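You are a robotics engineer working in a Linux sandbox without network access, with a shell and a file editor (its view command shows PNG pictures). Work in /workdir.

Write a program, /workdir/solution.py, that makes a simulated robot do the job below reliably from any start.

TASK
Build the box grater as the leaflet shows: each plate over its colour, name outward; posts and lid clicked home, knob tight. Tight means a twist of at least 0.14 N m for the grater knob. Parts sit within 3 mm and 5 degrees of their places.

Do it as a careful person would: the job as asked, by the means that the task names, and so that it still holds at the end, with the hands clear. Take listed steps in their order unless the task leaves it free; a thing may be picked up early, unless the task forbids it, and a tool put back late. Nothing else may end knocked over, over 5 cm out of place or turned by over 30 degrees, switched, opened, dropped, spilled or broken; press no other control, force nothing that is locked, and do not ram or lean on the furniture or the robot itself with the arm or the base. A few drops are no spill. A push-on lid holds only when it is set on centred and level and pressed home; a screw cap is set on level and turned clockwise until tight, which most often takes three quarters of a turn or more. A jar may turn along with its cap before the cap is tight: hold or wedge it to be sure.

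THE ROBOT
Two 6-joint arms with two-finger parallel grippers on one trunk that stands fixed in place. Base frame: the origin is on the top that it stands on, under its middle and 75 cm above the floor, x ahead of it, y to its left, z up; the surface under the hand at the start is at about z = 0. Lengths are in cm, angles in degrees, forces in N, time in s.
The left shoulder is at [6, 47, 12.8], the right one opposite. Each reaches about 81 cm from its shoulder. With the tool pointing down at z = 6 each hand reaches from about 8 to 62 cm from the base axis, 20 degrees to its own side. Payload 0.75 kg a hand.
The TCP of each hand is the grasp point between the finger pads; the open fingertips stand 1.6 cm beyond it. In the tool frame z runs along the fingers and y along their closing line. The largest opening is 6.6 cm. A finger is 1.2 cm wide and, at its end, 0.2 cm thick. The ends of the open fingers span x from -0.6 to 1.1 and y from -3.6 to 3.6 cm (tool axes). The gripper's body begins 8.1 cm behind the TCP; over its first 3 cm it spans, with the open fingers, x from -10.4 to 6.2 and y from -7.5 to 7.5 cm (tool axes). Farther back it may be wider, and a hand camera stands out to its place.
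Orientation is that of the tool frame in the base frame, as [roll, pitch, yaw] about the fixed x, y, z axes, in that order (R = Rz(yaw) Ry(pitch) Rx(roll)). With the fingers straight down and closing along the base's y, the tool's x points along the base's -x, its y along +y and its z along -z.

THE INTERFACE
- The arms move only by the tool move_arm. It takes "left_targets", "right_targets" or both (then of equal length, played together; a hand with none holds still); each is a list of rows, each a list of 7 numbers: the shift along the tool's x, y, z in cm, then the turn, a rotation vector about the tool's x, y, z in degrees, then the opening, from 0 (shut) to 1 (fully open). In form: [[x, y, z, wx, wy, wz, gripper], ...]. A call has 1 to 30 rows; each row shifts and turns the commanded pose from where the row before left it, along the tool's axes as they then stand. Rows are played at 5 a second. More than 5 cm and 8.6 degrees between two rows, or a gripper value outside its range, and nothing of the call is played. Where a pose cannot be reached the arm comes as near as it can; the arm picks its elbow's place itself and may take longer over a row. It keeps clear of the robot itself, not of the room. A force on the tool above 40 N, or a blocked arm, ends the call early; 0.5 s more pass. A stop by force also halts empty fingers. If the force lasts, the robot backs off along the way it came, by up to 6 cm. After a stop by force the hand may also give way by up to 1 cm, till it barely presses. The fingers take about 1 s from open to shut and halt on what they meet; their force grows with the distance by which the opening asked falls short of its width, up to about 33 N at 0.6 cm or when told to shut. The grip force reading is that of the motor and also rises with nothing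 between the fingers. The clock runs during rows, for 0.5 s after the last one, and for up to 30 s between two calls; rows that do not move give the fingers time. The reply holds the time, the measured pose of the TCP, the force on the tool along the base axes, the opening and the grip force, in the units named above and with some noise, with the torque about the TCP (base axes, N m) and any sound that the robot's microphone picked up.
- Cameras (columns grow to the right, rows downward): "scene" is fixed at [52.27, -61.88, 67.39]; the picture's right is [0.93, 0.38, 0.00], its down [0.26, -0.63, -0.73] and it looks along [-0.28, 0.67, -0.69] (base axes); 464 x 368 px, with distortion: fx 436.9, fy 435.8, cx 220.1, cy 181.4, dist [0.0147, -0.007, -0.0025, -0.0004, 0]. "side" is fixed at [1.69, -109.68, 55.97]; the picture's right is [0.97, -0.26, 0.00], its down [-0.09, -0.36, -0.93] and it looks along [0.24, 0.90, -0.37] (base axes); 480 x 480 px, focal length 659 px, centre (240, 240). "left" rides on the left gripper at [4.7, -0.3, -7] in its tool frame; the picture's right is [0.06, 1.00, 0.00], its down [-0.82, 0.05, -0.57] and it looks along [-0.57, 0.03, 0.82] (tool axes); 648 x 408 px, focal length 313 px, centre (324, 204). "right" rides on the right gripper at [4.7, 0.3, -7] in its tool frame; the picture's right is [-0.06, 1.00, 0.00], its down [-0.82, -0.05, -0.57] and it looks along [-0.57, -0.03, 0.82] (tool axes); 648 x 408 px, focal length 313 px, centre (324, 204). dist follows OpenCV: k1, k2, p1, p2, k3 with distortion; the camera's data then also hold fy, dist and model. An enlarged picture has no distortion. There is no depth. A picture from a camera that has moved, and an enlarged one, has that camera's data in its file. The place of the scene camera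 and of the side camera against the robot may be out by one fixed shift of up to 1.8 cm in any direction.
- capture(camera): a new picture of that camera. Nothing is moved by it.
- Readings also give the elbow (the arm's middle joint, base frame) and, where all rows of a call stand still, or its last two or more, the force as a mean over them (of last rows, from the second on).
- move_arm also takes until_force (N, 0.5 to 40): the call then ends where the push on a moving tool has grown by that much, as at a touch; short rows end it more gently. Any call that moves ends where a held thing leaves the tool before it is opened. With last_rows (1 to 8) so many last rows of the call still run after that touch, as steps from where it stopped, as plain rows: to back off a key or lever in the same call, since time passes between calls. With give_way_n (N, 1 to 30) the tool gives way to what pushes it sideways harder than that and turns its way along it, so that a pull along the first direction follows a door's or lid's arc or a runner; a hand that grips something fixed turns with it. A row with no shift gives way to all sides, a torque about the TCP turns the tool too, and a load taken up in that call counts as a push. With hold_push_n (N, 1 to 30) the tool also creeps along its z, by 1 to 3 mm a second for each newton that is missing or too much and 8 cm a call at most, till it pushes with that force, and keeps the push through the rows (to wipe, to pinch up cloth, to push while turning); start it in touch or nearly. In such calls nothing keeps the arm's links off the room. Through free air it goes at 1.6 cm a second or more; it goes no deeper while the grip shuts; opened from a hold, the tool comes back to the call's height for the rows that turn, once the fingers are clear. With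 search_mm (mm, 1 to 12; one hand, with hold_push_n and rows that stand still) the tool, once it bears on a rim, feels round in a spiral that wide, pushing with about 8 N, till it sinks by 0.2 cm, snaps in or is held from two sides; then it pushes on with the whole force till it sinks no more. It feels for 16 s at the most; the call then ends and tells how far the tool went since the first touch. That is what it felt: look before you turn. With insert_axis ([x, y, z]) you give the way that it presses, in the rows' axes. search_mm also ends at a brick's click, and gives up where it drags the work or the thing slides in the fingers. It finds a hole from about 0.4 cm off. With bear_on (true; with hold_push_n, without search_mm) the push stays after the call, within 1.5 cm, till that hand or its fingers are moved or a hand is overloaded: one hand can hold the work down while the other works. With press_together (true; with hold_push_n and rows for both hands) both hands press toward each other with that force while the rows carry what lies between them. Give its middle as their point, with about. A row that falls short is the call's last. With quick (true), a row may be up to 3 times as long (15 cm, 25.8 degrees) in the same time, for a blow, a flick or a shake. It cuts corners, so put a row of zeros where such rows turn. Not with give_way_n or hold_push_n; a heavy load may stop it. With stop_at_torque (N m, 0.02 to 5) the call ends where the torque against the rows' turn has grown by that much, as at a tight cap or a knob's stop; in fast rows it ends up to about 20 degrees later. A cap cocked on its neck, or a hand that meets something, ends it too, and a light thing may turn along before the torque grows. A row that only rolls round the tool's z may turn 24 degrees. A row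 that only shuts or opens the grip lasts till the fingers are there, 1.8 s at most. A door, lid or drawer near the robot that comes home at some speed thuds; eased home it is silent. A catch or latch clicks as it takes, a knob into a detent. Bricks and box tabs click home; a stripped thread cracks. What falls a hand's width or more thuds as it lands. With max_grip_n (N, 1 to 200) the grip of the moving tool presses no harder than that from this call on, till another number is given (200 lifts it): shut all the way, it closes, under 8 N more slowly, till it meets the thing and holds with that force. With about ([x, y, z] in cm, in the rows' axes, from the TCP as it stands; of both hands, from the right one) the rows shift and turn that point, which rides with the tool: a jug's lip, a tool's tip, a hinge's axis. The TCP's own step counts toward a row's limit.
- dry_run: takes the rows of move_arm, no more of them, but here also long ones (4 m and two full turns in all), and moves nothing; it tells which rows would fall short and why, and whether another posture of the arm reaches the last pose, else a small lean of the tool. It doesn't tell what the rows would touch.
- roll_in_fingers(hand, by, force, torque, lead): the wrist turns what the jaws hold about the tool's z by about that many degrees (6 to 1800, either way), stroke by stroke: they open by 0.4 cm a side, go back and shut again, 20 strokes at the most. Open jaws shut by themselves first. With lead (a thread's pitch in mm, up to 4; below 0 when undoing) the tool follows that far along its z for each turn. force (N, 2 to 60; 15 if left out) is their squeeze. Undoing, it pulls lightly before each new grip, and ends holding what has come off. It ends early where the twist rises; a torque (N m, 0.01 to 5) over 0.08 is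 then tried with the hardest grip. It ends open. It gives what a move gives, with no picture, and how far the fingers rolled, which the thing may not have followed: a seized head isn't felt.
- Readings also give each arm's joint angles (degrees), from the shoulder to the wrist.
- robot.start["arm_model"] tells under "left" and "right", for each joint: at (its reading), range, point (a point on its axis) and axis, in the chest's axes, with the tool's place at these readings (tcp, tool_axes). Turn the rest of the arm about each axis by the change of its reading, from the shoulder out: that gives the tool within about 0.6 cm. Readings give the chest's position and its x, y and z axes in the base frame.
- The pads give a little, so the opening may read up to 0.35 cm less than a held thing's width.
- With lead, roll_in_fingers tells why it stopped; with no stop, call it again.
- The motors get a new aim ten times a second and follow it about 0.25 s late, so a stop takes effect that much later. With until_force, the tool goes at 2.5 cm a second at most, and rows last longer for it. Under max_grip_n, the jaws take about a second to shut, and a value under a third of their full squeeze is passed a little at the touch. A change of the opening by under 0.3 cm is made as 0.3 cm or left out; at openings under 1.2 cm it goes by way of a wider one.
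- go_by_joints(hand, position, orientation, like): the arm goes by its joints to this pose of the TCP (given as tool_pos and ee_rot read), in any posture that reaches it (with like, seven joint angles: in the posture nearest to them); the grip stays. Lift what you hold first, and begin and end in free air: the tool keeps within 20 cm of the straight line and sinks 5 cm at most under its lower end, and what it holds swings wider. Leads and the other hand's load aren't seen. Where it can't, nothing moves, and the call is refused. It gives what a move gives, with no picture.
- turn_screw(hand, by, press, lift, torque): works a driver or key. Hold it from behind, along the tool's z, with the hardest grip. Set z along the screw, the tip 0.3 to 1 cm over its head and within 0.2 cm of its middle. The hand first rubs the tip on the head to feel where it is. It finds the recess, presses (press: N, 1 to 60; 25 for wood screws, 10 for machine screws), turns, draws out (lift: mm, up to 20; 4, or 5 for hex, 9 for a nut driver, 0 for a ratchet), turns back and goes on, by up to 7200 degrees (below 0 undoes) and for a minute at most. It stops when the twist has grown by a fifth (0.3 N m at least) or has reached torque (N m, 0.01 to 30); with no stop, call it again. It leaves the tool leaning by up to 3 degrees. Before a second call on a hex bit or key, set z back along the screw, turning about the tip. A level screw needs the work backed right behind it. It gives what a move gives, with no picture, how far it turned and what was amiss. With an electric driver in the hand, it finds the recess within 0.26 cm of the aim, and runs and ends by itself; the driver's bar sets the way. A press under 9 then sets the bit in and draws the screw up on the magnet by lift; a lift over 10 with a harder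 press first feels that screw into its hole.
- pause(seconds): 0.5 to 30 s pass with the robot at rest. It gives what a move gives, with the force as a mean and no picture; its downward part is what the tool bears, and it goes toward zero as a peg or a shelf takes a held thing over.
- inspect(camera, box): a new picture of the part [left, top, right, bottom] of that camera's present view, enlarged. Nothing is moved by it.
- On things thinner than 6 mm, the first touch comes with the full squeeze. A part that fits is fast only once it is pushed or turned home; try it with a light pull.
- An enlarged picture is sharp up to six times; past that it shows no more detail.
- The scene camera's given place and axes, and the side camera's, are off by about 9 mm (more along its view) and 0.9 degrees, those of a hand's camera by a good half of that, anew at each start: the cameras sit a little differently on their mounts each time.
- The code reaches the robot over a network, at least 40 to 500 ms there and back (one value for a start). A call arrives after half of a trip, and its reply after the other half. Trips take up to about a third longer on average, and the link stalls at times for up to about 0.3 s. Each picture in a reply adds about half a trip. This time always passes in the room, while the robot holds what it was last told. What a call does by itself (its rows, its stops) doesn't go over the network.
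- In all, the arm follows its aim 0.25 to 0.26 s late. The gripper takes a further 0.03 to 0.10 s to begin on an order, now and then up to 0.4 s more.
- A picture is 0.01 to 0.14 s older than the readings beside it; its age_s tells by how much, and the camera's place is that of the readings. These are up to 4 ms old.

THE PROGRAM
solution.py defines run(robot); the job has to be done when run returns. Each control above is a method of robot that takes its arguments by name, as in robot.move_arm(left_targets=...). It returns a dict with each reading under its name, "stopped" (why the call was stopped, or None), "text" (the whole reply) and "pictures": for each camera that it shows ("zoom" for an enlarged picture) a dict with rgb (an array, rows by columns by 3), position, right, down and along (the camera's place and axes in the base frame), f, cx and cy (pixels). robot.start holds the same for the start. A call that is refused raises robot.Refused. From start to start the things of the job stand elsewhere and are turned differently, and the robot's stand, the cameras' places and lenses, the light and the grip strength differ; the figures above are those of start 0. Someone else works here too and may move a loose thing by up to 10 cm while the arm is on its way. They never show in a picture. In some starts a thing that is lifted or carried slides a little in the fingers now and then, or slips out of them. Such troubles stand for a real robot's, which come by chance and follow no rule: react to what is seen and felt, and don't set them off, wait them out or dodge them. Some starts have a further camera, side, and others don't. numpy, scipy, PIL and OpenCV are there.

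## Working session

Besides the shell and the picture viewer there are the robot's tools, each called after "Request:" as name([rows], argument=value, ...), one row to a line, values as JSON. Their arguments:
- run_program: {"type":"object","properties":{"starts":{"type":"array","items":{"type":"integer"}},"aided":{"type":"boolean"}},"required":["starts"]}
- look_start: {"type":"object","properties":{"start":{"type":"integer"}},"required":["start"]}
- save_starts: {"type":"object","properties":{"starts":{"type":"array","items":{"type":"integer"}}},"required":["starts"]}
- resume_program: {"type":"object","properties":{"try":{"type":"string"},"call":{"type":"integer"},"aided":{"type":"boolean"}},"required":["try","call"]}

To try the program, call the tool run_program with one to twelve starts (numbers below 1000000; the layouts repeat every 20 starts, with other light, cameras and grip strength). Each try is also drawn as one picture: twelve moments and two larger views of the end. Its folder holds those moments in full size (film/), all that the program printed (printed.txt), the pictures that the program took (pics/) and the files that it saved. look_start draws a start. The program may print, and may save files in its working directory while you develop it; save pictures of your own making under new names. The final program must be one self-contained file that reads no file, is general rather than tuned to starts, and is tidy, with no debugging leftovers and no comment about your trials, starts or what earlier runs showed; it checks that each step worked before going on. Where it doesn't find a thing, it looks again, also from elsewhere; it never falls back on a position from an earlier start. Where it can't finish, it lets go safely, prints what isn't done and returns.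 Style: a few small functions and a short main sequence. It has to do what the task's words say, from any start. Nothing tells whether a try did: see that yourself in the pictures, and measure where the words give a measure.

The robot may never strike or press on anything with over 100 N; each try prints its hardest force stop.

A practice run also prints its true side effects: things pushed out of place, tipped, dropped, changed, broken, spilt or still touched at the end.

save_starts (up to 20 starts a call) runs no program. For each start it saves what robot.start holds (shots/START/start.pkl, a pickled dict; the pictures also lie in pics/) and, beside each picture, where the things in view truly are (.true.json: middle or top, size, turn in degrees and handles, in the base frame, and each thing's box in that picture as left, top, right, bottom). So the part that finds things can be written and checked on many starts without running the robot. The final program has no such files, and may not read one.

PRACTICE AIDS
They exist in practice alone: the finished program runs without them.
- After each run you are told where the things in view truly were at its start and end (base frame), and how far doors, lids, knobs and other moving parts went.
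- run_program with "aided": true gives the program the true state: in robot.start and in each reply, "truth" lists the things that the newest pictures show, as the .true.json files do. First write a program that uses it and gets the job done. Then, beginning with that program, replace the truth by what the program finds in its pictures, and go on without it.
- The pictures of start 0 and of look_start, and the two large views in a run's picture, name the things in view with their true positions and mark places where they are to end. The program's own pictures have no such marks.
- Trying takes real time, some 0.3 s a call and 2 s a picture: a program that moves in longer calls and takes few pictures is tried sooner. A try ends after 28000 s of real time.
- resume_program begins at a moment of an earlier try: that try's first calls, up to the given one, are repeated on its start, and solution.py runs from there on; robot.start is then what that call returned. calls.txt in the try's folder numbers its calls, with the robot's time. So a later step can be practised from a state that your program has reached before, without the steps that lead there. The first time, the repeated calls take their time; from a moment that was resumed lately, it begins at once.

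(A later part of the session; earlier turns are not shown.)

```bash
cd /workdir && cat src/d_arms.py
```

```text
# ---------------------------------------------------------------- the arms

LIMITS = np.array([[-20, 76], [-45, 69], [22, 148], [-174, 174], [8, 125], [-174, 174]])
STIFFNESS = np.array([1.3, 4.28, 4.06, 1.09, 1.6, .44])     # of the joints, N m a degree
DRAG = np.array([.3, .19, .18, .08, .07, .31])              # the lead, in degrees, that overcomes their friction
FINGERTIP = np.array([0, 0, 1.6])
FINGER = [(.3, .8, .9), (.7, -1, 1.2), (1.2, -3.5, 1.8), (1.4, -6.2, 2.2)]
PALM = [(x, y, -10.3, 2.8) for x in (3.6, -.5) for y in (-5, 0, 5)] + [
    (-4.5, 0, -10.5, 3.2), (-7.8, 0, -11, 3.4), (4.7, 0, -7.5, 1.3), (0, 0, -15, 4.5), (0, 0, -20, 4.5)]


def hand_balls(gap):
    return np.array([(0, side * (gap / 2 + y), z, r) for side in (-1, 1) for y, z, r in FINGER] + PALM)


def hand_solids(gap):
    sections = (1.6, -.7, .8, .3), (-3, -1.5, 1.8, 1.8), (-6.5, -2, 2.6, 3.4)
    fingers = [hull([(x, side * (gap / 2 + .2 + y), z) for z, *xs, thick in sections for x in xs for y in (0, thick)])
               for side in (-1, 1)]
    return fingers + [block(3.3, 7.5, -14, -8.3, .7), block(4.5, 3, -14, -8.1, -6), block(4, 4, -24, -12)]


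def camera_pose(picture):
    T = pose(picture['position'])
    T[:3, :3] = Rotation.from_matrix(np.column_stack([picture[k] for k in ('right', 'down', 'along')])).as_matrix()
    return T


def bounded(aims):
    return np.clip(aims, -174.7, LIMITS[:, 1] + .7)


class Arm:
    """One arm. Its joints are soft, so the motors are aimed beyond them to bear weight, friction and pushes."""

    def __init__(self, robot, side, sounds):
        self.robot, self.side, self.sign, self.sounds = robot, side, 1 if side == 'right' else -1, sounds
        self.shoulder = np.array([6, -47 * self.sign, 12.8])
        self.zero, self.bias, self.push = np.zeros(6), np.zeros(6), ZERO
        self.jaw, self.part, self.width, self.mate, self.aim = 1.0, None, 0, None, None
        self.take(robot.start)
        self.mount = self.given_mount = inv(self.T) @ camera_pose(robot.start['pictures'][side])

    def links(self, q):
        """The poses of the elbow, the wrist and the tool."""
        elbow = spin(self.sign * q[0], self.shoulder) @ pose(turn=[0, q[1], 0]) @ pose([5.95, 0, 30], [0, q[2], 0])
        wrist = elbow @ spin(self.sign * q[3], [0, 0, 30]) @ pose(turn=[0, q[4], 0])
        return elbow, wrist, wrist @ spin(self.sign * q[5], [0, 0, 19.98])

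    def tool(self, q):
        return self.links(q)[2]

    def joints(self, T):
        """The joint angles for a pose of the tool, or None."""
        x, y, z = T[:3, 3] - 19.98 * T[:3, 2] - self.shoulder
        upper, crook = np.hypot(5.95, 30), np.arctan2(5.95, 30)
        cosine = (x * x + y * y + z * z - upper ** 2 - 900) / (60 * upper)
        if abs(cosine) > 1:
            return None
        bend = np.arccos(cosine)
        rise = np.arctan2(np.hypot(x, y), z) - np.arctan2(30 * np.sin(bend), upper + 30 * cosine)
        q = np.degrees([np.arctan2(y, x), rise - crook, bend + crook])
        M = (rot([0, 0, q[0]]) @ rot([0, q[1] + q[2], 0])).T @ T[:3, :3]
        wrist = np.arctan2([M[1, 2], np.hypot(M[0, 2], M[1, 2]), M[2, 1]], [M[0, 2], M[2, 2], -M[2, 0]])
        return np.concatenate([q, np.degrees(wrist)]) * [self.sign, 1, 1, self.sign, 1, self.sign]

    def slack(self, q):
        """How far, in degrees, the motors keep from where the arm stops being useful."""
        if q is None:
            return -99
        aim = q - self.zero + self.bias
        return (np.minimum(aim - LIMITS[:, 0], LIMITS[:, 1] - aim) * [2, 1, 1, 1, 1, 1]).min()

    def sag(self, q, force=ZERO, tip=ZERO):
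        """How far the motors' aims must lie beyond the joints to bear the arm and push with the tip."""
        def energy(q):
            elbow, wrist, T = self.links(q)
            return 4.87 * elbow[2, 3] + 8.03 * wrist[2, 3] + 52.2 * T[2, 2] - 6.3 * T[2, 0] + apply(T, tip) @ force
        return np.array([energy(q + d) - energy(q - d) for d in .05 * np.eye(6)]) * 5.73 / STIFFNESS

    def take(self, reply):
        T = pose(reply[self.side + '_tool_pos'])
        T[:3, :3] = Rotation.from_euler('xyz', reply[self.side + '_ee_rot'], degrees=True).as_matrix()
        q = self.joints(T)
        self.read = np.delete(reply[self.side + '_joint angles'], 2) if q is None else q
        self.gap, self.twist = reply[self.side + '_opening'], reply[self.side + '_torque'][2]
        self.sounds.update(re.findall('snap|pop', ' '.join(re.findall('^heard.*', reply['text'], re.M))))

    @property
    def q(self):
        return self.read + self.zero

    @property
    def T(self):
        return self.tool(self.q)

    def balls(self, q, gap=None):
        """Balls that cover the hand, the arm and the load; with a gap, those of the empty hand so far open."""
        elbow, wrist, T = self.links(q)
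        crook = apply(elbow @ pose(turn=[0, -q[2], 0]), [-5.95, 0, 0])
        arm = np.r_[np.linspace(wrist[:3, 3], elbow[:3, 3], 6), np.linspace(crook, self.shoulder, 6)[:3]]
        load = [moved(self.part.balls, T @ self.part.held)] if self.part and not gap else []
        return np.vstack([moved(hand_balls(gap or max(self.gap, 6.6 * self.jaw)), T), np.c_[arm, [4] * 9], *load])

    def sync(self):
        """Gives the motors an aim that is known: the one that keeps the arm where it is."""
        aim = bounded(self.read + self.sag(self.read) + self.bias)
        T = self.tool(aim)
        self.take(self.robot.go_by_joints(hand=self.side, position=T[:3, 3].tolist(), orientation=Rotation.from_matrix(
            T[:3, :3]).as_euler('xyz', degrees=True).tolist()))
        self.aim, self.push = aim, ZERO

    def play(self, rows, **how):
        for k in range(0, len(rows), 30):
            targets = [[*map(float, row), self.jaw] for row in rows[k:k + 30]]
            reply = self.robot.move_arm(**{self.side + '_targets': targets}, **how)
            self.take(reply)
            if reply['stopped'] or 'out of reach' in reply['text']:
                self.aim = None
                raise Trouble(reply['stopped'] or 'the arm fell short')

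    def follow(self, path, forces=None, tip=ZERO):
        """Goes through joint angles, a row each. With forces it ends pushing, else at rest."""
        if any(q is None for q in path):
            raise Trouble('out of reach')
        if self.aim is None:
            self.sync()
        at, aims, rows = self.q, [self.aim], []
        for k, q in enumerate(path):
            way = np.sign(q - at) * (abs(q - at) > .04)
            at, sag = np.where(way, q, at), self.sag(q, ZERO if forces is None else forces[k], tip)
            calm = q - self.zero + self.bias + sag
            aims.append(calm + way * (DRAG + .46 * abs(sag)))
        aims = bounded(aims + [aims[-1]] * 2 + [calm] * (forces is None))
        poses = [self.tool(q) for q in aims]
        for A, B in zip(poses, poses[1:]):
            step = unpose(inv(A) @ B)
            steps = [A, *between(A, B, int(max(norm(step[:3]) / 4.8, norm(step[3:]) / 8.4)) + 1)]
            rows += [unpose(inv(P) @ Q) for P, Q in zip(steps, steps[1:])]
        self.play(rows)
        self.aim, self.push = aims[-1], ZERO if forces is None else forces[-1]
        if forces is None:
            self.bias = self.bias + .25 * np.clip(path[-1] - self.q, -.5, .5) * abs(way)

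    def line(self, T, pace=1.5):
        """Goes straight toward a pose, as far as the arm reaches."""
        step, least = unpose(inv(self.T) @ T), min(-3, self.slack(self.q) - 1)
        path = map(self.joints, between(self.T, T, int(max(norm(step[:3]), norm(step[3:]) / 3) / pace) + 1))
        self.follow(list(takewhile(lambda q: self.slack(q) > least, path)) or [self.q])

    def settle(self, T, tip=ZERO, within=(.12, .12, .12)):
        """Goes to a pose and corrects until the tip is there."""
        if self.slack(self.joints(T)) < -3:
            raise Trouble('out of reach')
        for _ in range(8):
            self.line(T)
            if norm((apply(T, tip) - apply(self.T, tip)) / within) < 1:
                break

    def guide(self, steps, tip=ZERO):
        """Moves in contact. Each step is a pose, the force with which the tip pushes there, and a count of rows."""
        path, forces, at = [], [self.push], self.T
        for T, force, n in steps:
            path += [self.joints(P @ pose(-tip)) for P in between(at @ pose(tip), T @ pose(tip), n)]
            forces += list(np.linspace(forces[-1], force, n + 1)[1:])
            at = T
        self.follow(path, forces[1:], tip)

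    def relax(self):
        self.guide([(self.T, ZERO, 3)])

    def roll(self, angle, pace, **how):
        """Turns the last joint alone to an angle, so many degrees a row."""
        turn = angle - self.aim[5]
        rows = int(abs(turn) / pace) + 1
        self.play([[0, 0, 0, 0, 0, self.sign * turn / rows]] * rows, **how)
        self.aim[5] = angle

    def grip(self, gap):
        self.jaw = min(1.0, gap / 6.6)
        self.play([np.zeros(6)])

    def snap(self, points=None, margin=15):
        """A picture of the hand's camera, enlarged around the points if some are given."""
        if points is None:
            picture = self.robot.capture(camera=self.side)['pictures'][self.side]
        else:
            x, middle = apply(inv(self.T @ self.mount), points), np.array([324, 204])
            u = x[:, :2] / np.maximum(x[:, 2:], 1) * 313 + middle
            half = middle * np.clip(max((np.ptp(u, axis=0) / 2 + margin) / middle), 1 / 6, 1)
            centre = np.clip((u.min(0) + u.max(0)) / 2, half, 2 * middle - half)
            box = [int(v) for v in (*(centre - half), *(centre + half))]
            picture = self.robot.inspect(camera=self.side, box=box)['pictures']['zoom']
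        q = self.joints(camera_pose(picture) @ inv(self.given_mount))
        self.read = self.read if q is None else q
        hands = [s for arm in (self, self.mate) for s in placed(hand_solids(arm.gap), arm.T)]
        return View(picture, self.T @ self.mount, hands)


class Cell:
    """Both arms, what is known to stand around them, and the ways between."""

    def __init__(self, robot):
        self.sounds = set()
        self.arms = self.left, self.right = Arm(robot, 'left', self.sounds), Arm(robot, 'right', self.sounds)
        self.left.mate, self.right.mate = self.right, self.left
        self.room = [block(200, 200, -50, 0), block(5, 5, 0, 100, -1), block(200, 20, 0, 200, 0, 78.5)]
        self.room += [s for arm in self.arms for s in placed([drum(10, -13, -10), drum(6, -10, 2)], pose(arm.shoulder))]
        self.fixtures = [block(22, 45, 0, 17, 36, -5), block(20, 60, 0, 27, 70)]     # unseen yet
        self.grater, self.leaflet, self.boards, self.tops = new_base(), new_leaflet(), [], []
        self.parts = [self.grater]

    def obstacles(self, but=None):
        standing = [p for p in self.parts if p.T is not None and p is not but]
        return self.room + self.fixtures + [s for p in standing for s in placed(p.shape.bulk, p.T)]

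    def screens(self, but=None):
        standing = [p for p in self.parts if p.T is not None and p is not but]
        return self.boards + [s for p in standing for s in placed(p.shape.solids, p.T)]

    def gauge(self, arm):
        """A function that tells how clear of everything the arm is at given joint angles."""
        solids, mate = self.obstacles(), arm.mate.balls(arm.mate.q)

        def clearance(q):
            balls = arm.balls(q)
            return min(room(balls, solids), apart(balls, mate) - 1)
        return clearance

    def route(self, arm, T):
        """Joint angles, close together, along a free way to the pose."""
        start, goal, clearance, rng = arm.q, arm.joints(T), self.gauge(arm), np.random.default_rng(1)
        if arm.slack(goal) < 0 or clearance(goal) < -.3:
            raise Trouble('no room for the hand')
        ends = [(q, clearance(q) - .3) for q in (start, goal)]

        def leg(a, b):
            return list(np.linspace(a, b, int((abs(a - b) * [1, 1, .8, .5, .5, .3]).max() / 1.5) + 2)[1:])

        def free(path, need):
            return all(clearance(q) >= min(need, *(c + need * abs(q - end).max() / 15 for end, c in ends))
                       for q in rng.permutation(path))

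        def detour(q, need, k):
            P = arm.tool(q)
            for _ in range(20):
                shift = rng.normal(0, min(k / 3, 5), 3) + [0, 0, rng.uniform(0, min(3 + 2 * k, 18))]
                via = arm.joints(pose(shift) @ P @ pose([0, 0, -rng.uniform(0, min(k, 12))], rng.normal(0, k / 2, 3)))
                if arm.slack(via) > 0 and free(leg(q, via), need):
                    return via
            return q

        for need in (2, 1, .4):
            outs, ins = [start], [goal]
            for k in range(1, 25):
                for a, b in [(a, ins[-1]) for a in outs] + [(outs[-1], b) for b in ins[:-1]]:
                    if free(leg(a, b), need):
                        return [start] + leg(start, a) + leg(a, b) + leg(b, goal)
                outs.append(detour(start, need, k))
                ins.append(detour(goal, need, k))
        raise Trouble('no free way')

    def travel(self, arm, T):
        path = np.array(self.route(arm, T))
        poses = [arm.tool(q) for q in path]
        steps = np.array([unpose(inv(A) @ B) for A, B in zip(poses, poses[1:])])
        way = np.r_[0, np.cumsum(np.maximum(norm(steps[:, :3], axis=1), norm(steps[:, 3:], axis=1) / 2.2) + 1e-6)]
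        rows = np.arange(1, int(way[-1] / 2.8) + 3)
        done = np.cumsum(np.minimum(3, np.minimum(rows, rows[::-1])))
        arm.follow(np.column_stack([np.interp(done / done[-1] * way[-1], way, angles) for angles in path.T]))

    def park(self, arm):
        T = hand([33, -31 * arm.sign, 31], 180 + 25 * arm.sign, 15)
        if norm(arm.T[:3, 3] - T[:3, 3]) > 2:
            self.travel(arm, T)

    def look(self, arm, points, azimuth, tilt, distance, at=None, margin=15):
        """Moves a camera as near as can be to that view of the points, and takes the picture."""
        arm.jaw, places = 1.0, []
        clearance, screens = self.gauge(arm), self.obstacles(at)[1:] + placed(hand_solids(arm.mate.gap), arm.mate.T)
        options = lattice(range(-90, 91, 10), range(-40, 21, 10), (-4, 0, 3, 6, 10))
        for cost, (swing, lean, farther) in sorted(zip((abs(options) / [15, 12, 4]).sum(1), options.tolist())):
            if len(places) > 3 and cost > min(places)[0] + 1:
                break
            sight = apply(arm.mount, [0, -min(6.5, .3 * (distance + farther)), .96 * (distance + farther)])
            T = hand(points.mean(0), azimuth + swing, tilt + lean) @ pose(-sight)
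            if arm.slack(arm.joints(T)) > 3 and clearance(arm.joints(T)) > 2:
                places.append((cost + 12 * hidden(points, (T @ arm.mount)[:3, 3], screens, .1).mean(), len(places), T))
        if not places:
            raise Trouble('no place to look from')
        self.travel(arm, min(places)[2])
        return arm.snap(points, margin)

    def ease(self, arm, poses, gap, solids):
        """How comfortably, up to 2, the hand takes these poses among the solids; not at all below 0."""
        path = [arm.joints(T) for T in poses]
        reach = min(2, min(map(arm.slack, path)) / 10)
        space = min(2, *(room(arm.balls(q, gap), solids) + .3 for q in path)) if reach > -.5 else -5
        return 2 * reach * space / (reach + space) if min(reach, space) > 0 else min(reach, space)
```

```bash
cd /workdir && cat src/e_find.py && cat src/c_vision.py
```

```text
# ---------------------------------------------------------------- finding things

TABLE = lattice([19, 41], [-44, -22, 0, 22, 44], [0])      # spots whose views cover what the arms can reach


def match(cell, part, views, T, spread):
    return fit(part.shape, views, T, doubt(spread, pose(part.middle)), cell.screens(part))


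def lose(part, reason):
    part.last, part.T = part.T, None
    raise Trouble(reason)


def twins(cell, part):
    """The solids of the other parts that look the same, loose or built in."""
    loose = [p for p in cell.parts if p.name == part.name and p is not part and p.T is not None]
    built = placed(cell.grater.shape.bulk[1:], cell.grater.T) if part.shape is POST else []
    return built + [s for p in loose for s in placed(p.shape.bulk, p.T)]


def find(cell, part, view, spot, reach=14, count=6, also=()):
    """The part's pose where the picture shows it around a spot, else None."""
    free = view.unscreened(twins(cell, part))
    poses = [*also, *guesses(part, view, free, part.rests, spot, reach, count)]
    fits = [match(cell, part, [view], T, [.5, .5, .5, 3, 3, 4]) for T in poses]
    score, k = max((f.share * min(1, f.count / 30) * tint(part, view, free, f.T), k) for k, f in enumerate(fits))
    return fits[k].T if score > .25 else None


def confirm(cell, part, view, spread=(.5, .5, .4, 2, 2, 3), share=.65):
    """Takes the part's pose anew from a picture that should show it."""
    seen = match(cell, part, [view], part.T, spread)
    if seen.share < share:
        lose(part, f'the {part.name} is not where it was')
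    part.T = seen.T


def free_arm(cell, spot):
    """The nearest empty hand; the other one makes room for it."""
    arm = min((a for a in cell.arms if not a.part), key=lambda a: norm(a.shoulder - spot))
    cell.park(arm.mate)
    return arm


def on_table(part, T):
    return lift(T, max(0, -apply(T, part.shape.edges)[..., 2].min()))


def examine(cell, arm, part, T):
    """Takes a closer look at a part that seems to be at that pose, and a second one where the first leaves doubt."""
    found = None
    with suppress(Trouble):
        for swing in (45, 130):
            middle, part.T = apply(T, part.middle), T
            view = cell.look(arm, apply(T, part.shape.edges[:, 0]), 180 + swing * arm.sign, 20, 28, part, 25)
            T = find(cell, part, view, middle, 6, 4, [T])
            if T is None:
                break
            if norm(apply(T, part.middle) - middle) < 3.5:
                part.T, named = name_forward(view, T) if part.shape is PLATE else (T, True)
                confirm(cell, part, view, [.2, .2, .2, 1, 1, 1])
                found = on_table(part, part.T)
                if named:
                    break
    part.T = found


def search(cell, parts, middle):
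    """Looks for the parts around a spot, then all over the table."""
    for spot in [np.array([*middle[:2], 0]), *sorted(TABLE, key=lambda spot: norm(spot - middle))]:
        missing = [part for part in parts if part.T is None]
        if not missing:
            return
        arm = free_arm(cell, spot)
        with suppress(Trouble):
            view = cell.look(arm, spot + lattice([-9, 9], [-9, 9], [2]), 180 + 30 * arm.sign, 0, 44, margin=300)
            for part in missing:
                T = find(cell, part, view, spot)
                if T is not None:
                    examine(cell, free_arm(cell, T[:3, 3]), part, T)
    for part in parts:
        if part.T is None:
            raise Trouble(f'the {part.name} is not to be found')


def find_fallen(cell, part, views, T, reach):
    """The pose that best fits both pictures for a part that may lie any way around T, and how well it does."""
    def merit(seen, least=.8):
        buried = np.mean([room(np.array([[*p, 0]]), solids) < -.4 for p in apply(seen.T, part.balls[:, :3])])
        return seen.count * (seen.share - least) + 2 * seen.T[2, 2] - 50 * (buried > .22)

    def promise(seen):
        return merit(seen, .7) * np.sqrt(np.mean([tint(part, *sight, seen.T) for sight in sights]))

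    sights = [(view, view.unscreened(twins(cell, part))) for view in views]
    spot, solids = apply(T, part.middle), cell.room[:1] + cell.screens(part)
    stayed = match(cell, part, views, part.last, [.5, .5, .8, 1, 1, 1.5])
    if stayed.share > .88 and promise(stayed) > 9:
        return stayed.T, promise(stayed)
    poses = [P for sight in sights for P in guesses(part, *sight, part.rests + part.falls, spot, reach, 4)]
    poses += tumbles(part, [judge(part, *sight) for sight in sights], spot, reach, 6)
    best = max((match(cell, part, views, P, [.6, .6, 1, 5, 5, 8]) for P in [T, *poses]), key=promise)
    poses = [best.T @ pose([0, 0, z]) @ P for z in (-2, 0, 2) for P in (pose(), pose(2 * part.middle, [180, 0, 0]))]
    best = max([best] + [match(cell, part, views, P, [.3, .3, 1, 3, 3, 10]) for P in poses], key=merit)
    return best.T, promise(best)


def find_again(cell, part):
    """Looks for a missing part from afar and then from close by, first where it was and then all over the table."""
    for T in [part.last, *map(pose, sorted(TABLE, key=lambda spot: norm(spot - part.last[:3, 3])))]:
        with suppress(Trouble):
            for distance, reach, swings, least in (38, 16, (45, 130), 4), (28, 8, (120, 30), 9):
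                spot = apply(T, part.middle)
                arm, points = free_arm(cell, spot), spot + lattice([-5, 5], [-5, 5], [0])
                views = [cell.look(arm, points, 180 + swing * arm.sign, 20, distance, part, 300) for swing in swings]
                T, promise = find_fallen(cell, part, views, T, reach)
                if promise < least:
                    raise Trouble(f'the {part.name} is not there')
            if part.shape is PLATE:
                T = max((name_forward(view, T) for view in views), key=itemgetter(1))[0]
            part.T = on_table(part, T)
            return
    raise Trouble(f'the {part.name} is not to be found')


def find_base_again(cell):
    base = cell.grater
    examine(cell, free_arm(cell, base.last[:3, 3]), base, base.last)
    search(cell, [base], base.last[:3, 3])
    base.T = flat(base.T)


def find_leaflet(cell):
    """Finds just where the leaflet stands, which leaves the hands more room; whether it was seen."""
    leaflet, spot = cell.leaflet, cell.grater.T[:3, 3] + [20, 0, 0]
    view = cell.look(free_arm(cell, spot), spot + lattice([0, 6], [-20, 20], [8]), 180, 30, 45, margin=300)
    leaflet.T = find(cell, leaflet, view, spot, 22)
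    if leaflet.T is not None:
        cell.fixtures = cell.boards + placed(LEAFLET.bulk, flat(leaflet.T))
    return leaflet.T is not None


def calibrate(cell):
    """Both hands look at the base from all sides, which tells how their joints and cameras are really set."""
    base, sights = cell.grater, []
    for arm, views in ((cell.right, [(170, 0), (150, 15), (225, 25), (285, 25), (310, 5), (240, -5)]),
                       (cell.left, [(150, 15), (110, 40), (75, 45), (40, 20), (95, 5)])):
        cell.park(arm.mate)
        for azimuth, tilt in views:
            view = cell.look(arm, apply(base.T, base.balls[:, :3]), azimuth, tilt, 31, base, 30)
            T = find(cell, base, view, base.T[:3, 3], 5, 2)
            seen = match(cell, base, [view], base.T if T is None else T, [.2, .2, .4, 2, 2, 2])
            if seen.share > .8:
                weight = np.linalg.cholesky(inv(seen.cov + doubt([.03, .03, .03, .06, .06, .06]))).T
                sights.append((cell.arms.index(arm), arm.read, inv(view.C) @ seen.T, weight))

    def misfit(x):
        settings, B = x[3:].reshape(2, 4, 3), spin(x[2], [*x[:2], 0])
        eyes = [cell.arms[k].tool(q + settings[k, :2].ravel()) @ cell.arms[k].given_mount @ pose(*settings[k, 2:])
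                for k, q, _, _ in sights]
        return np.concatenate([x[3:] / np.tile([1, .4, .4, 2, 2, 3] + [.4] * 6, 2)]
                              + [weight @ unpose(inv(eye @ T) @ B) for eye, (_, _, T, weight) in zip(eyes, sights)])

    best = least_squares(misfit, np.r_[unpose(base.T)[[0, 1, 5]], np.zeros(24)], loss='soft_l1', f_scale=2)
    if (abs(best.fun[24:]).reshape(-1, 6).max(1) < 8).sum() < 9:
        lose(base, 'the views of the base do not agree')
    for arm, settings in zip(cell.arms, best.x[3:].reshape(2, 4, 3)):
        arm.zero, arm.mount = settings[:2].ravel(), arm.given_mount @ pose(*settings[2:])
    base.T = spin(best.x[2], [*best.x[:2], 0])


def find_base(cell):
    search(cell, [cell.grater], (cell.left.T + cell.right.T)[:3, 3] / 2)
    cell.grater.T = flat(cell.grater.T)
    calibrate(cell)


def survey(cell):
    """Finds the parts to either side of the base, and from them the boards and the leaflet's stand."""
    middle = cell.grater.T[:3, 3]
    rack, lid, knob = new_post_rack(), new_lid(), new_knob()
    plates = {colour: new_plate(colour) for colour in SIDES}
    cell.parts, cell.boards = [cell.grater, rack, lid, knob, *plates.values()], []
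    search(cell, [rack, lid], middle + [2, 22, 0])
    search(cell, [knob], middle + [2, 34, 0])
    cell.boards = [block(40, 20, 0, 2.8, middle[0], middle[1] - 28)]      # the plates' feet are hidden in their rack
    search(cell, plates.values(), middle + [2, -18, 0])
    row = flat(plates['blue'].T)
    row[:2, 3] = np.mean([plate.T[:2, 3] for plate in plates.values()], 0)
    cell.boards = (placed([block(11.5, 5, 0, 2.8), block(13, 12, 0, .8, 0, 4)], row)
                   + placed([block(2, 10, 0, 2.8), block(13, 12, 0, .8, -8.5)], flat(rack.T)))
    cell.fixtures = cell.boards + [np.vstack([block(30, 60, 0, 27, 70), [-.81, 0, .59, .81 * (rack.T[0, 3] + 5.5)]])]
    posts = [new_post() for _ in POST_SLOTS]
    for post, slot in zip(posts, POST_SLOTS):
        post.T = flat(rack.T) @ slot
    cell.parts[1:2] = posts
    return posts, plates, lid, knob


# ---------------------------------------------------------------- vision

# For each colour: its hue, the hue's shift in glare, its width, and the least saturation.
HUES = {'blue': (216, -6, 20, .45), 'yellow': (39, 15, 10, .57), 'red': (358, 3, 13, .45),
        'orange': (20, 15, 10, .62), 'green': (112, 0, 35, .15)}
Fit = namedtuple('Fit', 'T cov share count')


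class View:
    """A picture with its camera's pose C and the solids of the hands that may be in it."""

    def __init__(self, picture, C, screens):
        self.rgb, self.f, self.C, self.screens = picture['rgb'], picture['f'], C, screens
        self.centre = np.array([picture['cx'], picture['cy']]) - .5
        self.size = np.array(self.rgb.shape[1::-1])
        self.even = np.sqrt(self.rgb.astype(np.float32) + 4)
        soft = cv2.GaussianBlur(self.rgb.astype(np.float32) / 255, (0, 0), 1)
        self.hsv = np.moveaxis(cv2.cvtColor(soft, cv2.COLOR_RGB2HSV), -1, 0)

    def pixel(self, points):
        x = (points - self.C[:3, 3]) @ self.C[:3, :3]
        return x[..., :2] / np.maximum(x[..., 2:], .5) * self.f + self.centre

    def inside(self, u):
        return ((u > 2) & (u < self.size - 3)).all(-1)

    def read(self, layer, u, *depth):
        column, row = np.moveaxis(np.rint(u).clip(0, self.size - 1).astype(int), -1, 0)
        return layer[(row, column, *depth)] * self.inside(u)

    def colour(self, name):
        """For each pixel, from 0 to 1, how well it has that colour."""
        H, S, V = self.hsv
        if name == 'any':
            return np.full_like(V, .5)
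        if name == 'dark':
            return np.clip(1.8 - 3 * V, 0, 1)
        if name == 'grey':
            return np.clip(2 - 5 * S, 0, 1) * np.clip(6 * V - .3, 0, 1)
        (hue, shift, width, least), glare = HUES[name], np.clip(5 * V / V.max() - 3.7, 0, 1)
        return (np.exp(-(((H - hue - shift * glare + 180) % 360 - 180) / width) ** 4)
                * np.clip((S + .15 * glare - least) * 8 + .5, 0, 1) * np.clip(6.4 * V - .5, 0, 1))

    def lines(self):
        """For six directions, how much better than its surroundings each pixel lies on such an edge."""
        dy, dx = np.gradient(cv2.GaussianBlur(self.even, (0, 0), 1), axis=(0, 1))
        across = np.stack([norm(dy * np.cos(a) - dx * np.sin(a), axis=2) for a in np.arange(6) * np.pi / 6], -1)
        edge = np.maximum(across - np.roll(across, 3, 2), 0).astype(np.float32) ** 2
        near = cv2.GaussianBlur(cv2.dilate(edge / (edge + .06), np.ones((3, 3))), (0, 0), 1.2)
        return near - .6 * cv2.GaussianBlur(near, (0, 0), 12)

    def unscreened(self, others):
        """For each pixel, whether it shows none of the hands and none of the other solids."""
        u = lattice(range(4, self.size[0], 8), range(4, self.size[1], 8), [0])[:, :2]
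        rays = apply(self.C, 80 * np.column_stack([(u - self.centre) / self.f, np.ones(len(u))]))
        free = ~hidden(rays, self.C[:3, 3], self.screens + others).reshape(-1, len(range(4, self.size[1], 8))).T
        return cv2.resize(free.astype(np.float32), tuple(self.size.tolist()))


def visible(shape, view, T, others=()):
    """The shape's pieces of edge that the view shows."""
    eye = apply(inv(T), view.C[:3, 3])
    edges = shape.outline(eye)
    u = view.pixel(apply(T, edges))
    edges = edges[view.inside(u).all(1) & (norm(u[:, 1] - u[:, 0], axis=1) > 3)]
    for f in (.15, .85):
        points = edges[:, 0] * f + edges[:, 1] * (1 - f)
        screened = hidden(apply(T, points), view.C[:3, 3], [*others, *view.screens])
        edges = edges[~screened & ~hidden(points, eye, shape.solids)]
    return edges


def trace(shape, view, T, cov, others, keep=6):
    """For each visible piece of edge: how a motion shifts it, and offsets, strengths and noise of edges near it."""
    edges = visible(shape, view, T, others)
    if not len(edges):
        return np.zeros((0, 6)), np.zeros((0, keep)), np.zeros((0, keep)), np.zeros(0)
    middle = edges.mean(1)
    ray = middle - apply(inv(T), view.C[:3, 3])
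    normal = np.cross(edges[:, 1] - edges[:, 0], ray)
    normal /= norm(normal, axis=1, keepdims=True)
    J, pixel = np.column_stack([normal, np.radians(np.cross(middle, normal))]), norm(ray, axis=1) / view.f
    reach = 3 * np.sqrt((J @ cov * J).sum(1)) + .08 + 2 * pixel
    step = max(.7 * pixel.mean(), reach.max() / 60)
    offsets = np.arange(-reach.max() - 4 * step, reach.max() + 4 * step, step)
    along = np.linspace(edges[:, 0], edges[:, 1], 11, axis=1)[:, 1:-1]
    u = view.pixel(apply(T, along[:, :, None] + offsets[:, None] * normal[:, None, None])).astype(np.float32)
    blur = max(.8, .8 * step / pixel.mean(), .015 / pixel.mean())
    strip = cv2.remap(cv2.GaussianBlur(view.even, (0, 0), blur), u.reshape(-1, len(offsets), 2), None,
                      cv2.INTER_LINEAR, borderMode=cv2.BORDER_REPLICATE).reshape(len(edges), 9, -1, 3).mean(1)
    slope = norm(strip[:, 2:] - strip[:, :-2], axis=2) * blur * pixel.mean() / step
    a, b, c, offsets = slope[:, :-2], slope[:, 1:-1], slope[:, 2:], offsets[2:-2]
    strength = b ** 2 / (b ** 2 + .09) * np.sqrt(b / (b + .6)) * ((b > a) & (b >= c) & (abs(offsets) < reach[:, None]))
    peak = offsets + step * np.clip(.5 * (a - c) / np.minimum(a - 2 * b + c, -1e-6), -1, 1)
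    best = np.argsort(-strength, 1)[:, :keep]
    return J, np.take_along_axis(peak, best, 1), np.take_along_axis(strength, best, 1), np.maximum(.03, .7 * pixel)


def fit(shape, views, T, cov, others=(), scales=(1, .25, .06, 0)):
    """The pose near T at which the shape's edges lie on those of the views, and the share of them that do."""
    rng, x, weight = np.random.default_rng(0), np.zeros(6), inv(cov)
    for scale in scales:
        here, search = T @ pose(x[:3], x[3:]), cov * scale ** 2
        J, peak, strength, noise = map(np.concatenate, zip(*[trace(shape, v, here, search, others) for v in views]))
        if len(J) < 8:
            return Fit(T, cov, 0, len(J))
        spread = np.sqrt((J @ search * J).sum(1))

        def agree(moves, width):
            return strength * np.exp(-.5 * ((peak - (moves @ J.T)[..., None]) / width[:, None]) ** 2)

        def score(moves, width):
            return agree(moves, width).max(2).sum(1) - .25 * ((moves + x) @ weight * (moves + x)).sum(1)

        moves = np.vstack([np.zeros(6), rng.multivariate_normal(np.zeros(6), 1.3 * search, int(4000 * scale))])
        moves = moves[np.r_[0, np.argsort(-score(moves, np.hypot(noise, .15 * spread)))[:60]]]
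        for blur in (.2, .15, .1, .07, .05, .03, .02, .01, 0, 0):
            width = np.hypot(noise, blur * spread)
            pull = agree(moves, 1.5 * width) ** 2
            pull /= (pull.sum(2, keepdims=True) + .02) * 2 * width[:, None] ** 2
            covs = inv((pull.sum(2)[:, None] * J.T) @ J + weight)
            moves = np.einsum('mjk,mk->mj', covs, (pull * peak).sum(2) @ J - weight @ x)
        best = score(moves, np.hypot(1.5 * noise, .05 * spread)).argmax()
        x = unpose(pose(x[:3], x[3:]) @ pose(moves[best, :3], moves[best, 3:]))
    share = (agree(moves[best], 1.5 * noise).max(1) > .2).mean()
    return Fit(T @ pose(x[:3], x[3:]), covs[best], share, len(J))


def tint(part, view, free, T):
    """How well the free pixels have the part's colours where the pose puts them."""
    return np.mean([view.read(view.colour(name) * free, view.pixel(apply(T, points))).mean()
                    for points, name in part.marks])


def name_forward(view, T):
    """A plate's pose, turned so that its x axis leaves the face with the pale name label, and whether that is seen."""
    side = np.sign(apply(inv(T), view.C[:3, 3])[0])
    patches = [lattice([.6 * side], ys, [11.6, 12, 12.4]) for ys in (np.arange(-2, 2.1, .2), [-2.9, -2.7, 2.7, 2.9])]
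    label, beside = (np.median(view.read(view.hsv[1], view.pixel(apply(T, patch)))) for patch in patches)
    named = label < .75 * beside
    return T @ spin(0 if named == (side > 0) else 180), named


def judge(part, view, free):
    """A function that scores many turns and shifts of the part at once, by its colours and some of the edges."""
    lines = view.lines() * free[..., None]
    layers = [(cv2.GaussianBlur(view.colour(name), (0, 0), 1.5) * free, points) for points, name in part.marks]

    def score(edges, count, R, shifts):
        def pixel(points):
            return view.pixel(points @ R.swapaxes(-1, -2) + shifts[:, None])

        a, b = map(pixel, edges[np.linspace(0, len(edges) - 1, count).astype(int)].swapaxes(0, 1))
        direction = np.rint(np.arctan2(*(b - a).T[::-1]).T * 6 / np.pi).astype(int) % 6
        colours = [view.read(layer, pixel(points)).mean(1) for layer, points in layers]
        return 2 * view.read(lines, (a + b) / 2, direction).mean(1) + np.mean(colours, 0)
    return score


def distinct(part, poses, count):
    """The first poses that differ from each other."""
    probes, found = np.vstack([ZERO, 2 * part.middle]), []
    for T in poses:
        if len(found) < count and all(norm(apply(T, probes) - apply(other, probes)) > 2 for other in found):
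            found.append(T)
    return found


def guesses(part, view, free, rests, spot, reach, count):
    """The likeliest poses of a part that rests in one of these ways around a spot."""
    shifts = lattice(*[np.arange(-reach, reach + .1, .5)] * 2, [0]) + [*spot[:2], 0]
    shifts[:, 0] = shifts[:, 0].clip(3, 56)
    score, scores = judge(part, view, free), []
    for rest in rests:
        eye = apply(inv(rest), view.C[:3, 3] - shifts.mean(0))
        edges = part.shape.outline(eye)
        edges = edges[~hidden(edges.mean(1), eye, part.shape.solids)]
        scores.append(score(edges, 60, rest[:3, :3], shifts + rest[:3, 3]))
    best = zip(*np.unravel_index(np.argsort(-np.array(scores), None)[:3000], np.shape(scores)))
    return distinct(part, (pose(shifts[n]) @ rests[k] for k, n in best), count)


def tumbles(part, judges, spot, reach, count, draws=60000):
    """The likeliest poses of a part that may lean any way: many are drawn, and the best are varied again and again."""
    rng, edges = np.random.default_rng(0), part.shape.edges
    R = Rotation.random(draws, rng).as_matrix()
    heights = rng.uniform(0, 3.3, draws) - (R[:, 2] @ (edges[::4, 0] - part.middle).T).min(1)
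    middles = np.c_[spot[:2] + rng.uniform(-reach, reach, (draws, 2)), heights]
    for size in (1, .7, .5, .3, .2, .1, 0):
        best = np.argsort(-sum(score(edges, 36, R, middles - R @ part.middle) for score in judges))[:1500]
        kinds = np.rint(np.c_[middles[best], R[best] @ part.middle] / 1.5)
        best = np.repeat(best[np.sort(np.unique(kinds, axis=0, return_index=True)[1])][:200], 25)
        change = rng.normal(0, size, (len(best), 6)) * (np.arange(len(best)) % 25 > 0)[:, None]
        R = Rotation.from_rotvec(.15 * change[:, 3:]).as_matrix() @ R[best]
        middles = middles[best] + .8 * change[:, :3]
    turns = Rotation.from_matrix(R[::25]).as_rotvec(degrees=True)
    return distinct(part, (pose(m, turn) @ pose(-part.middle) for m, turn in zip(middles[::25], turns)), count)
```

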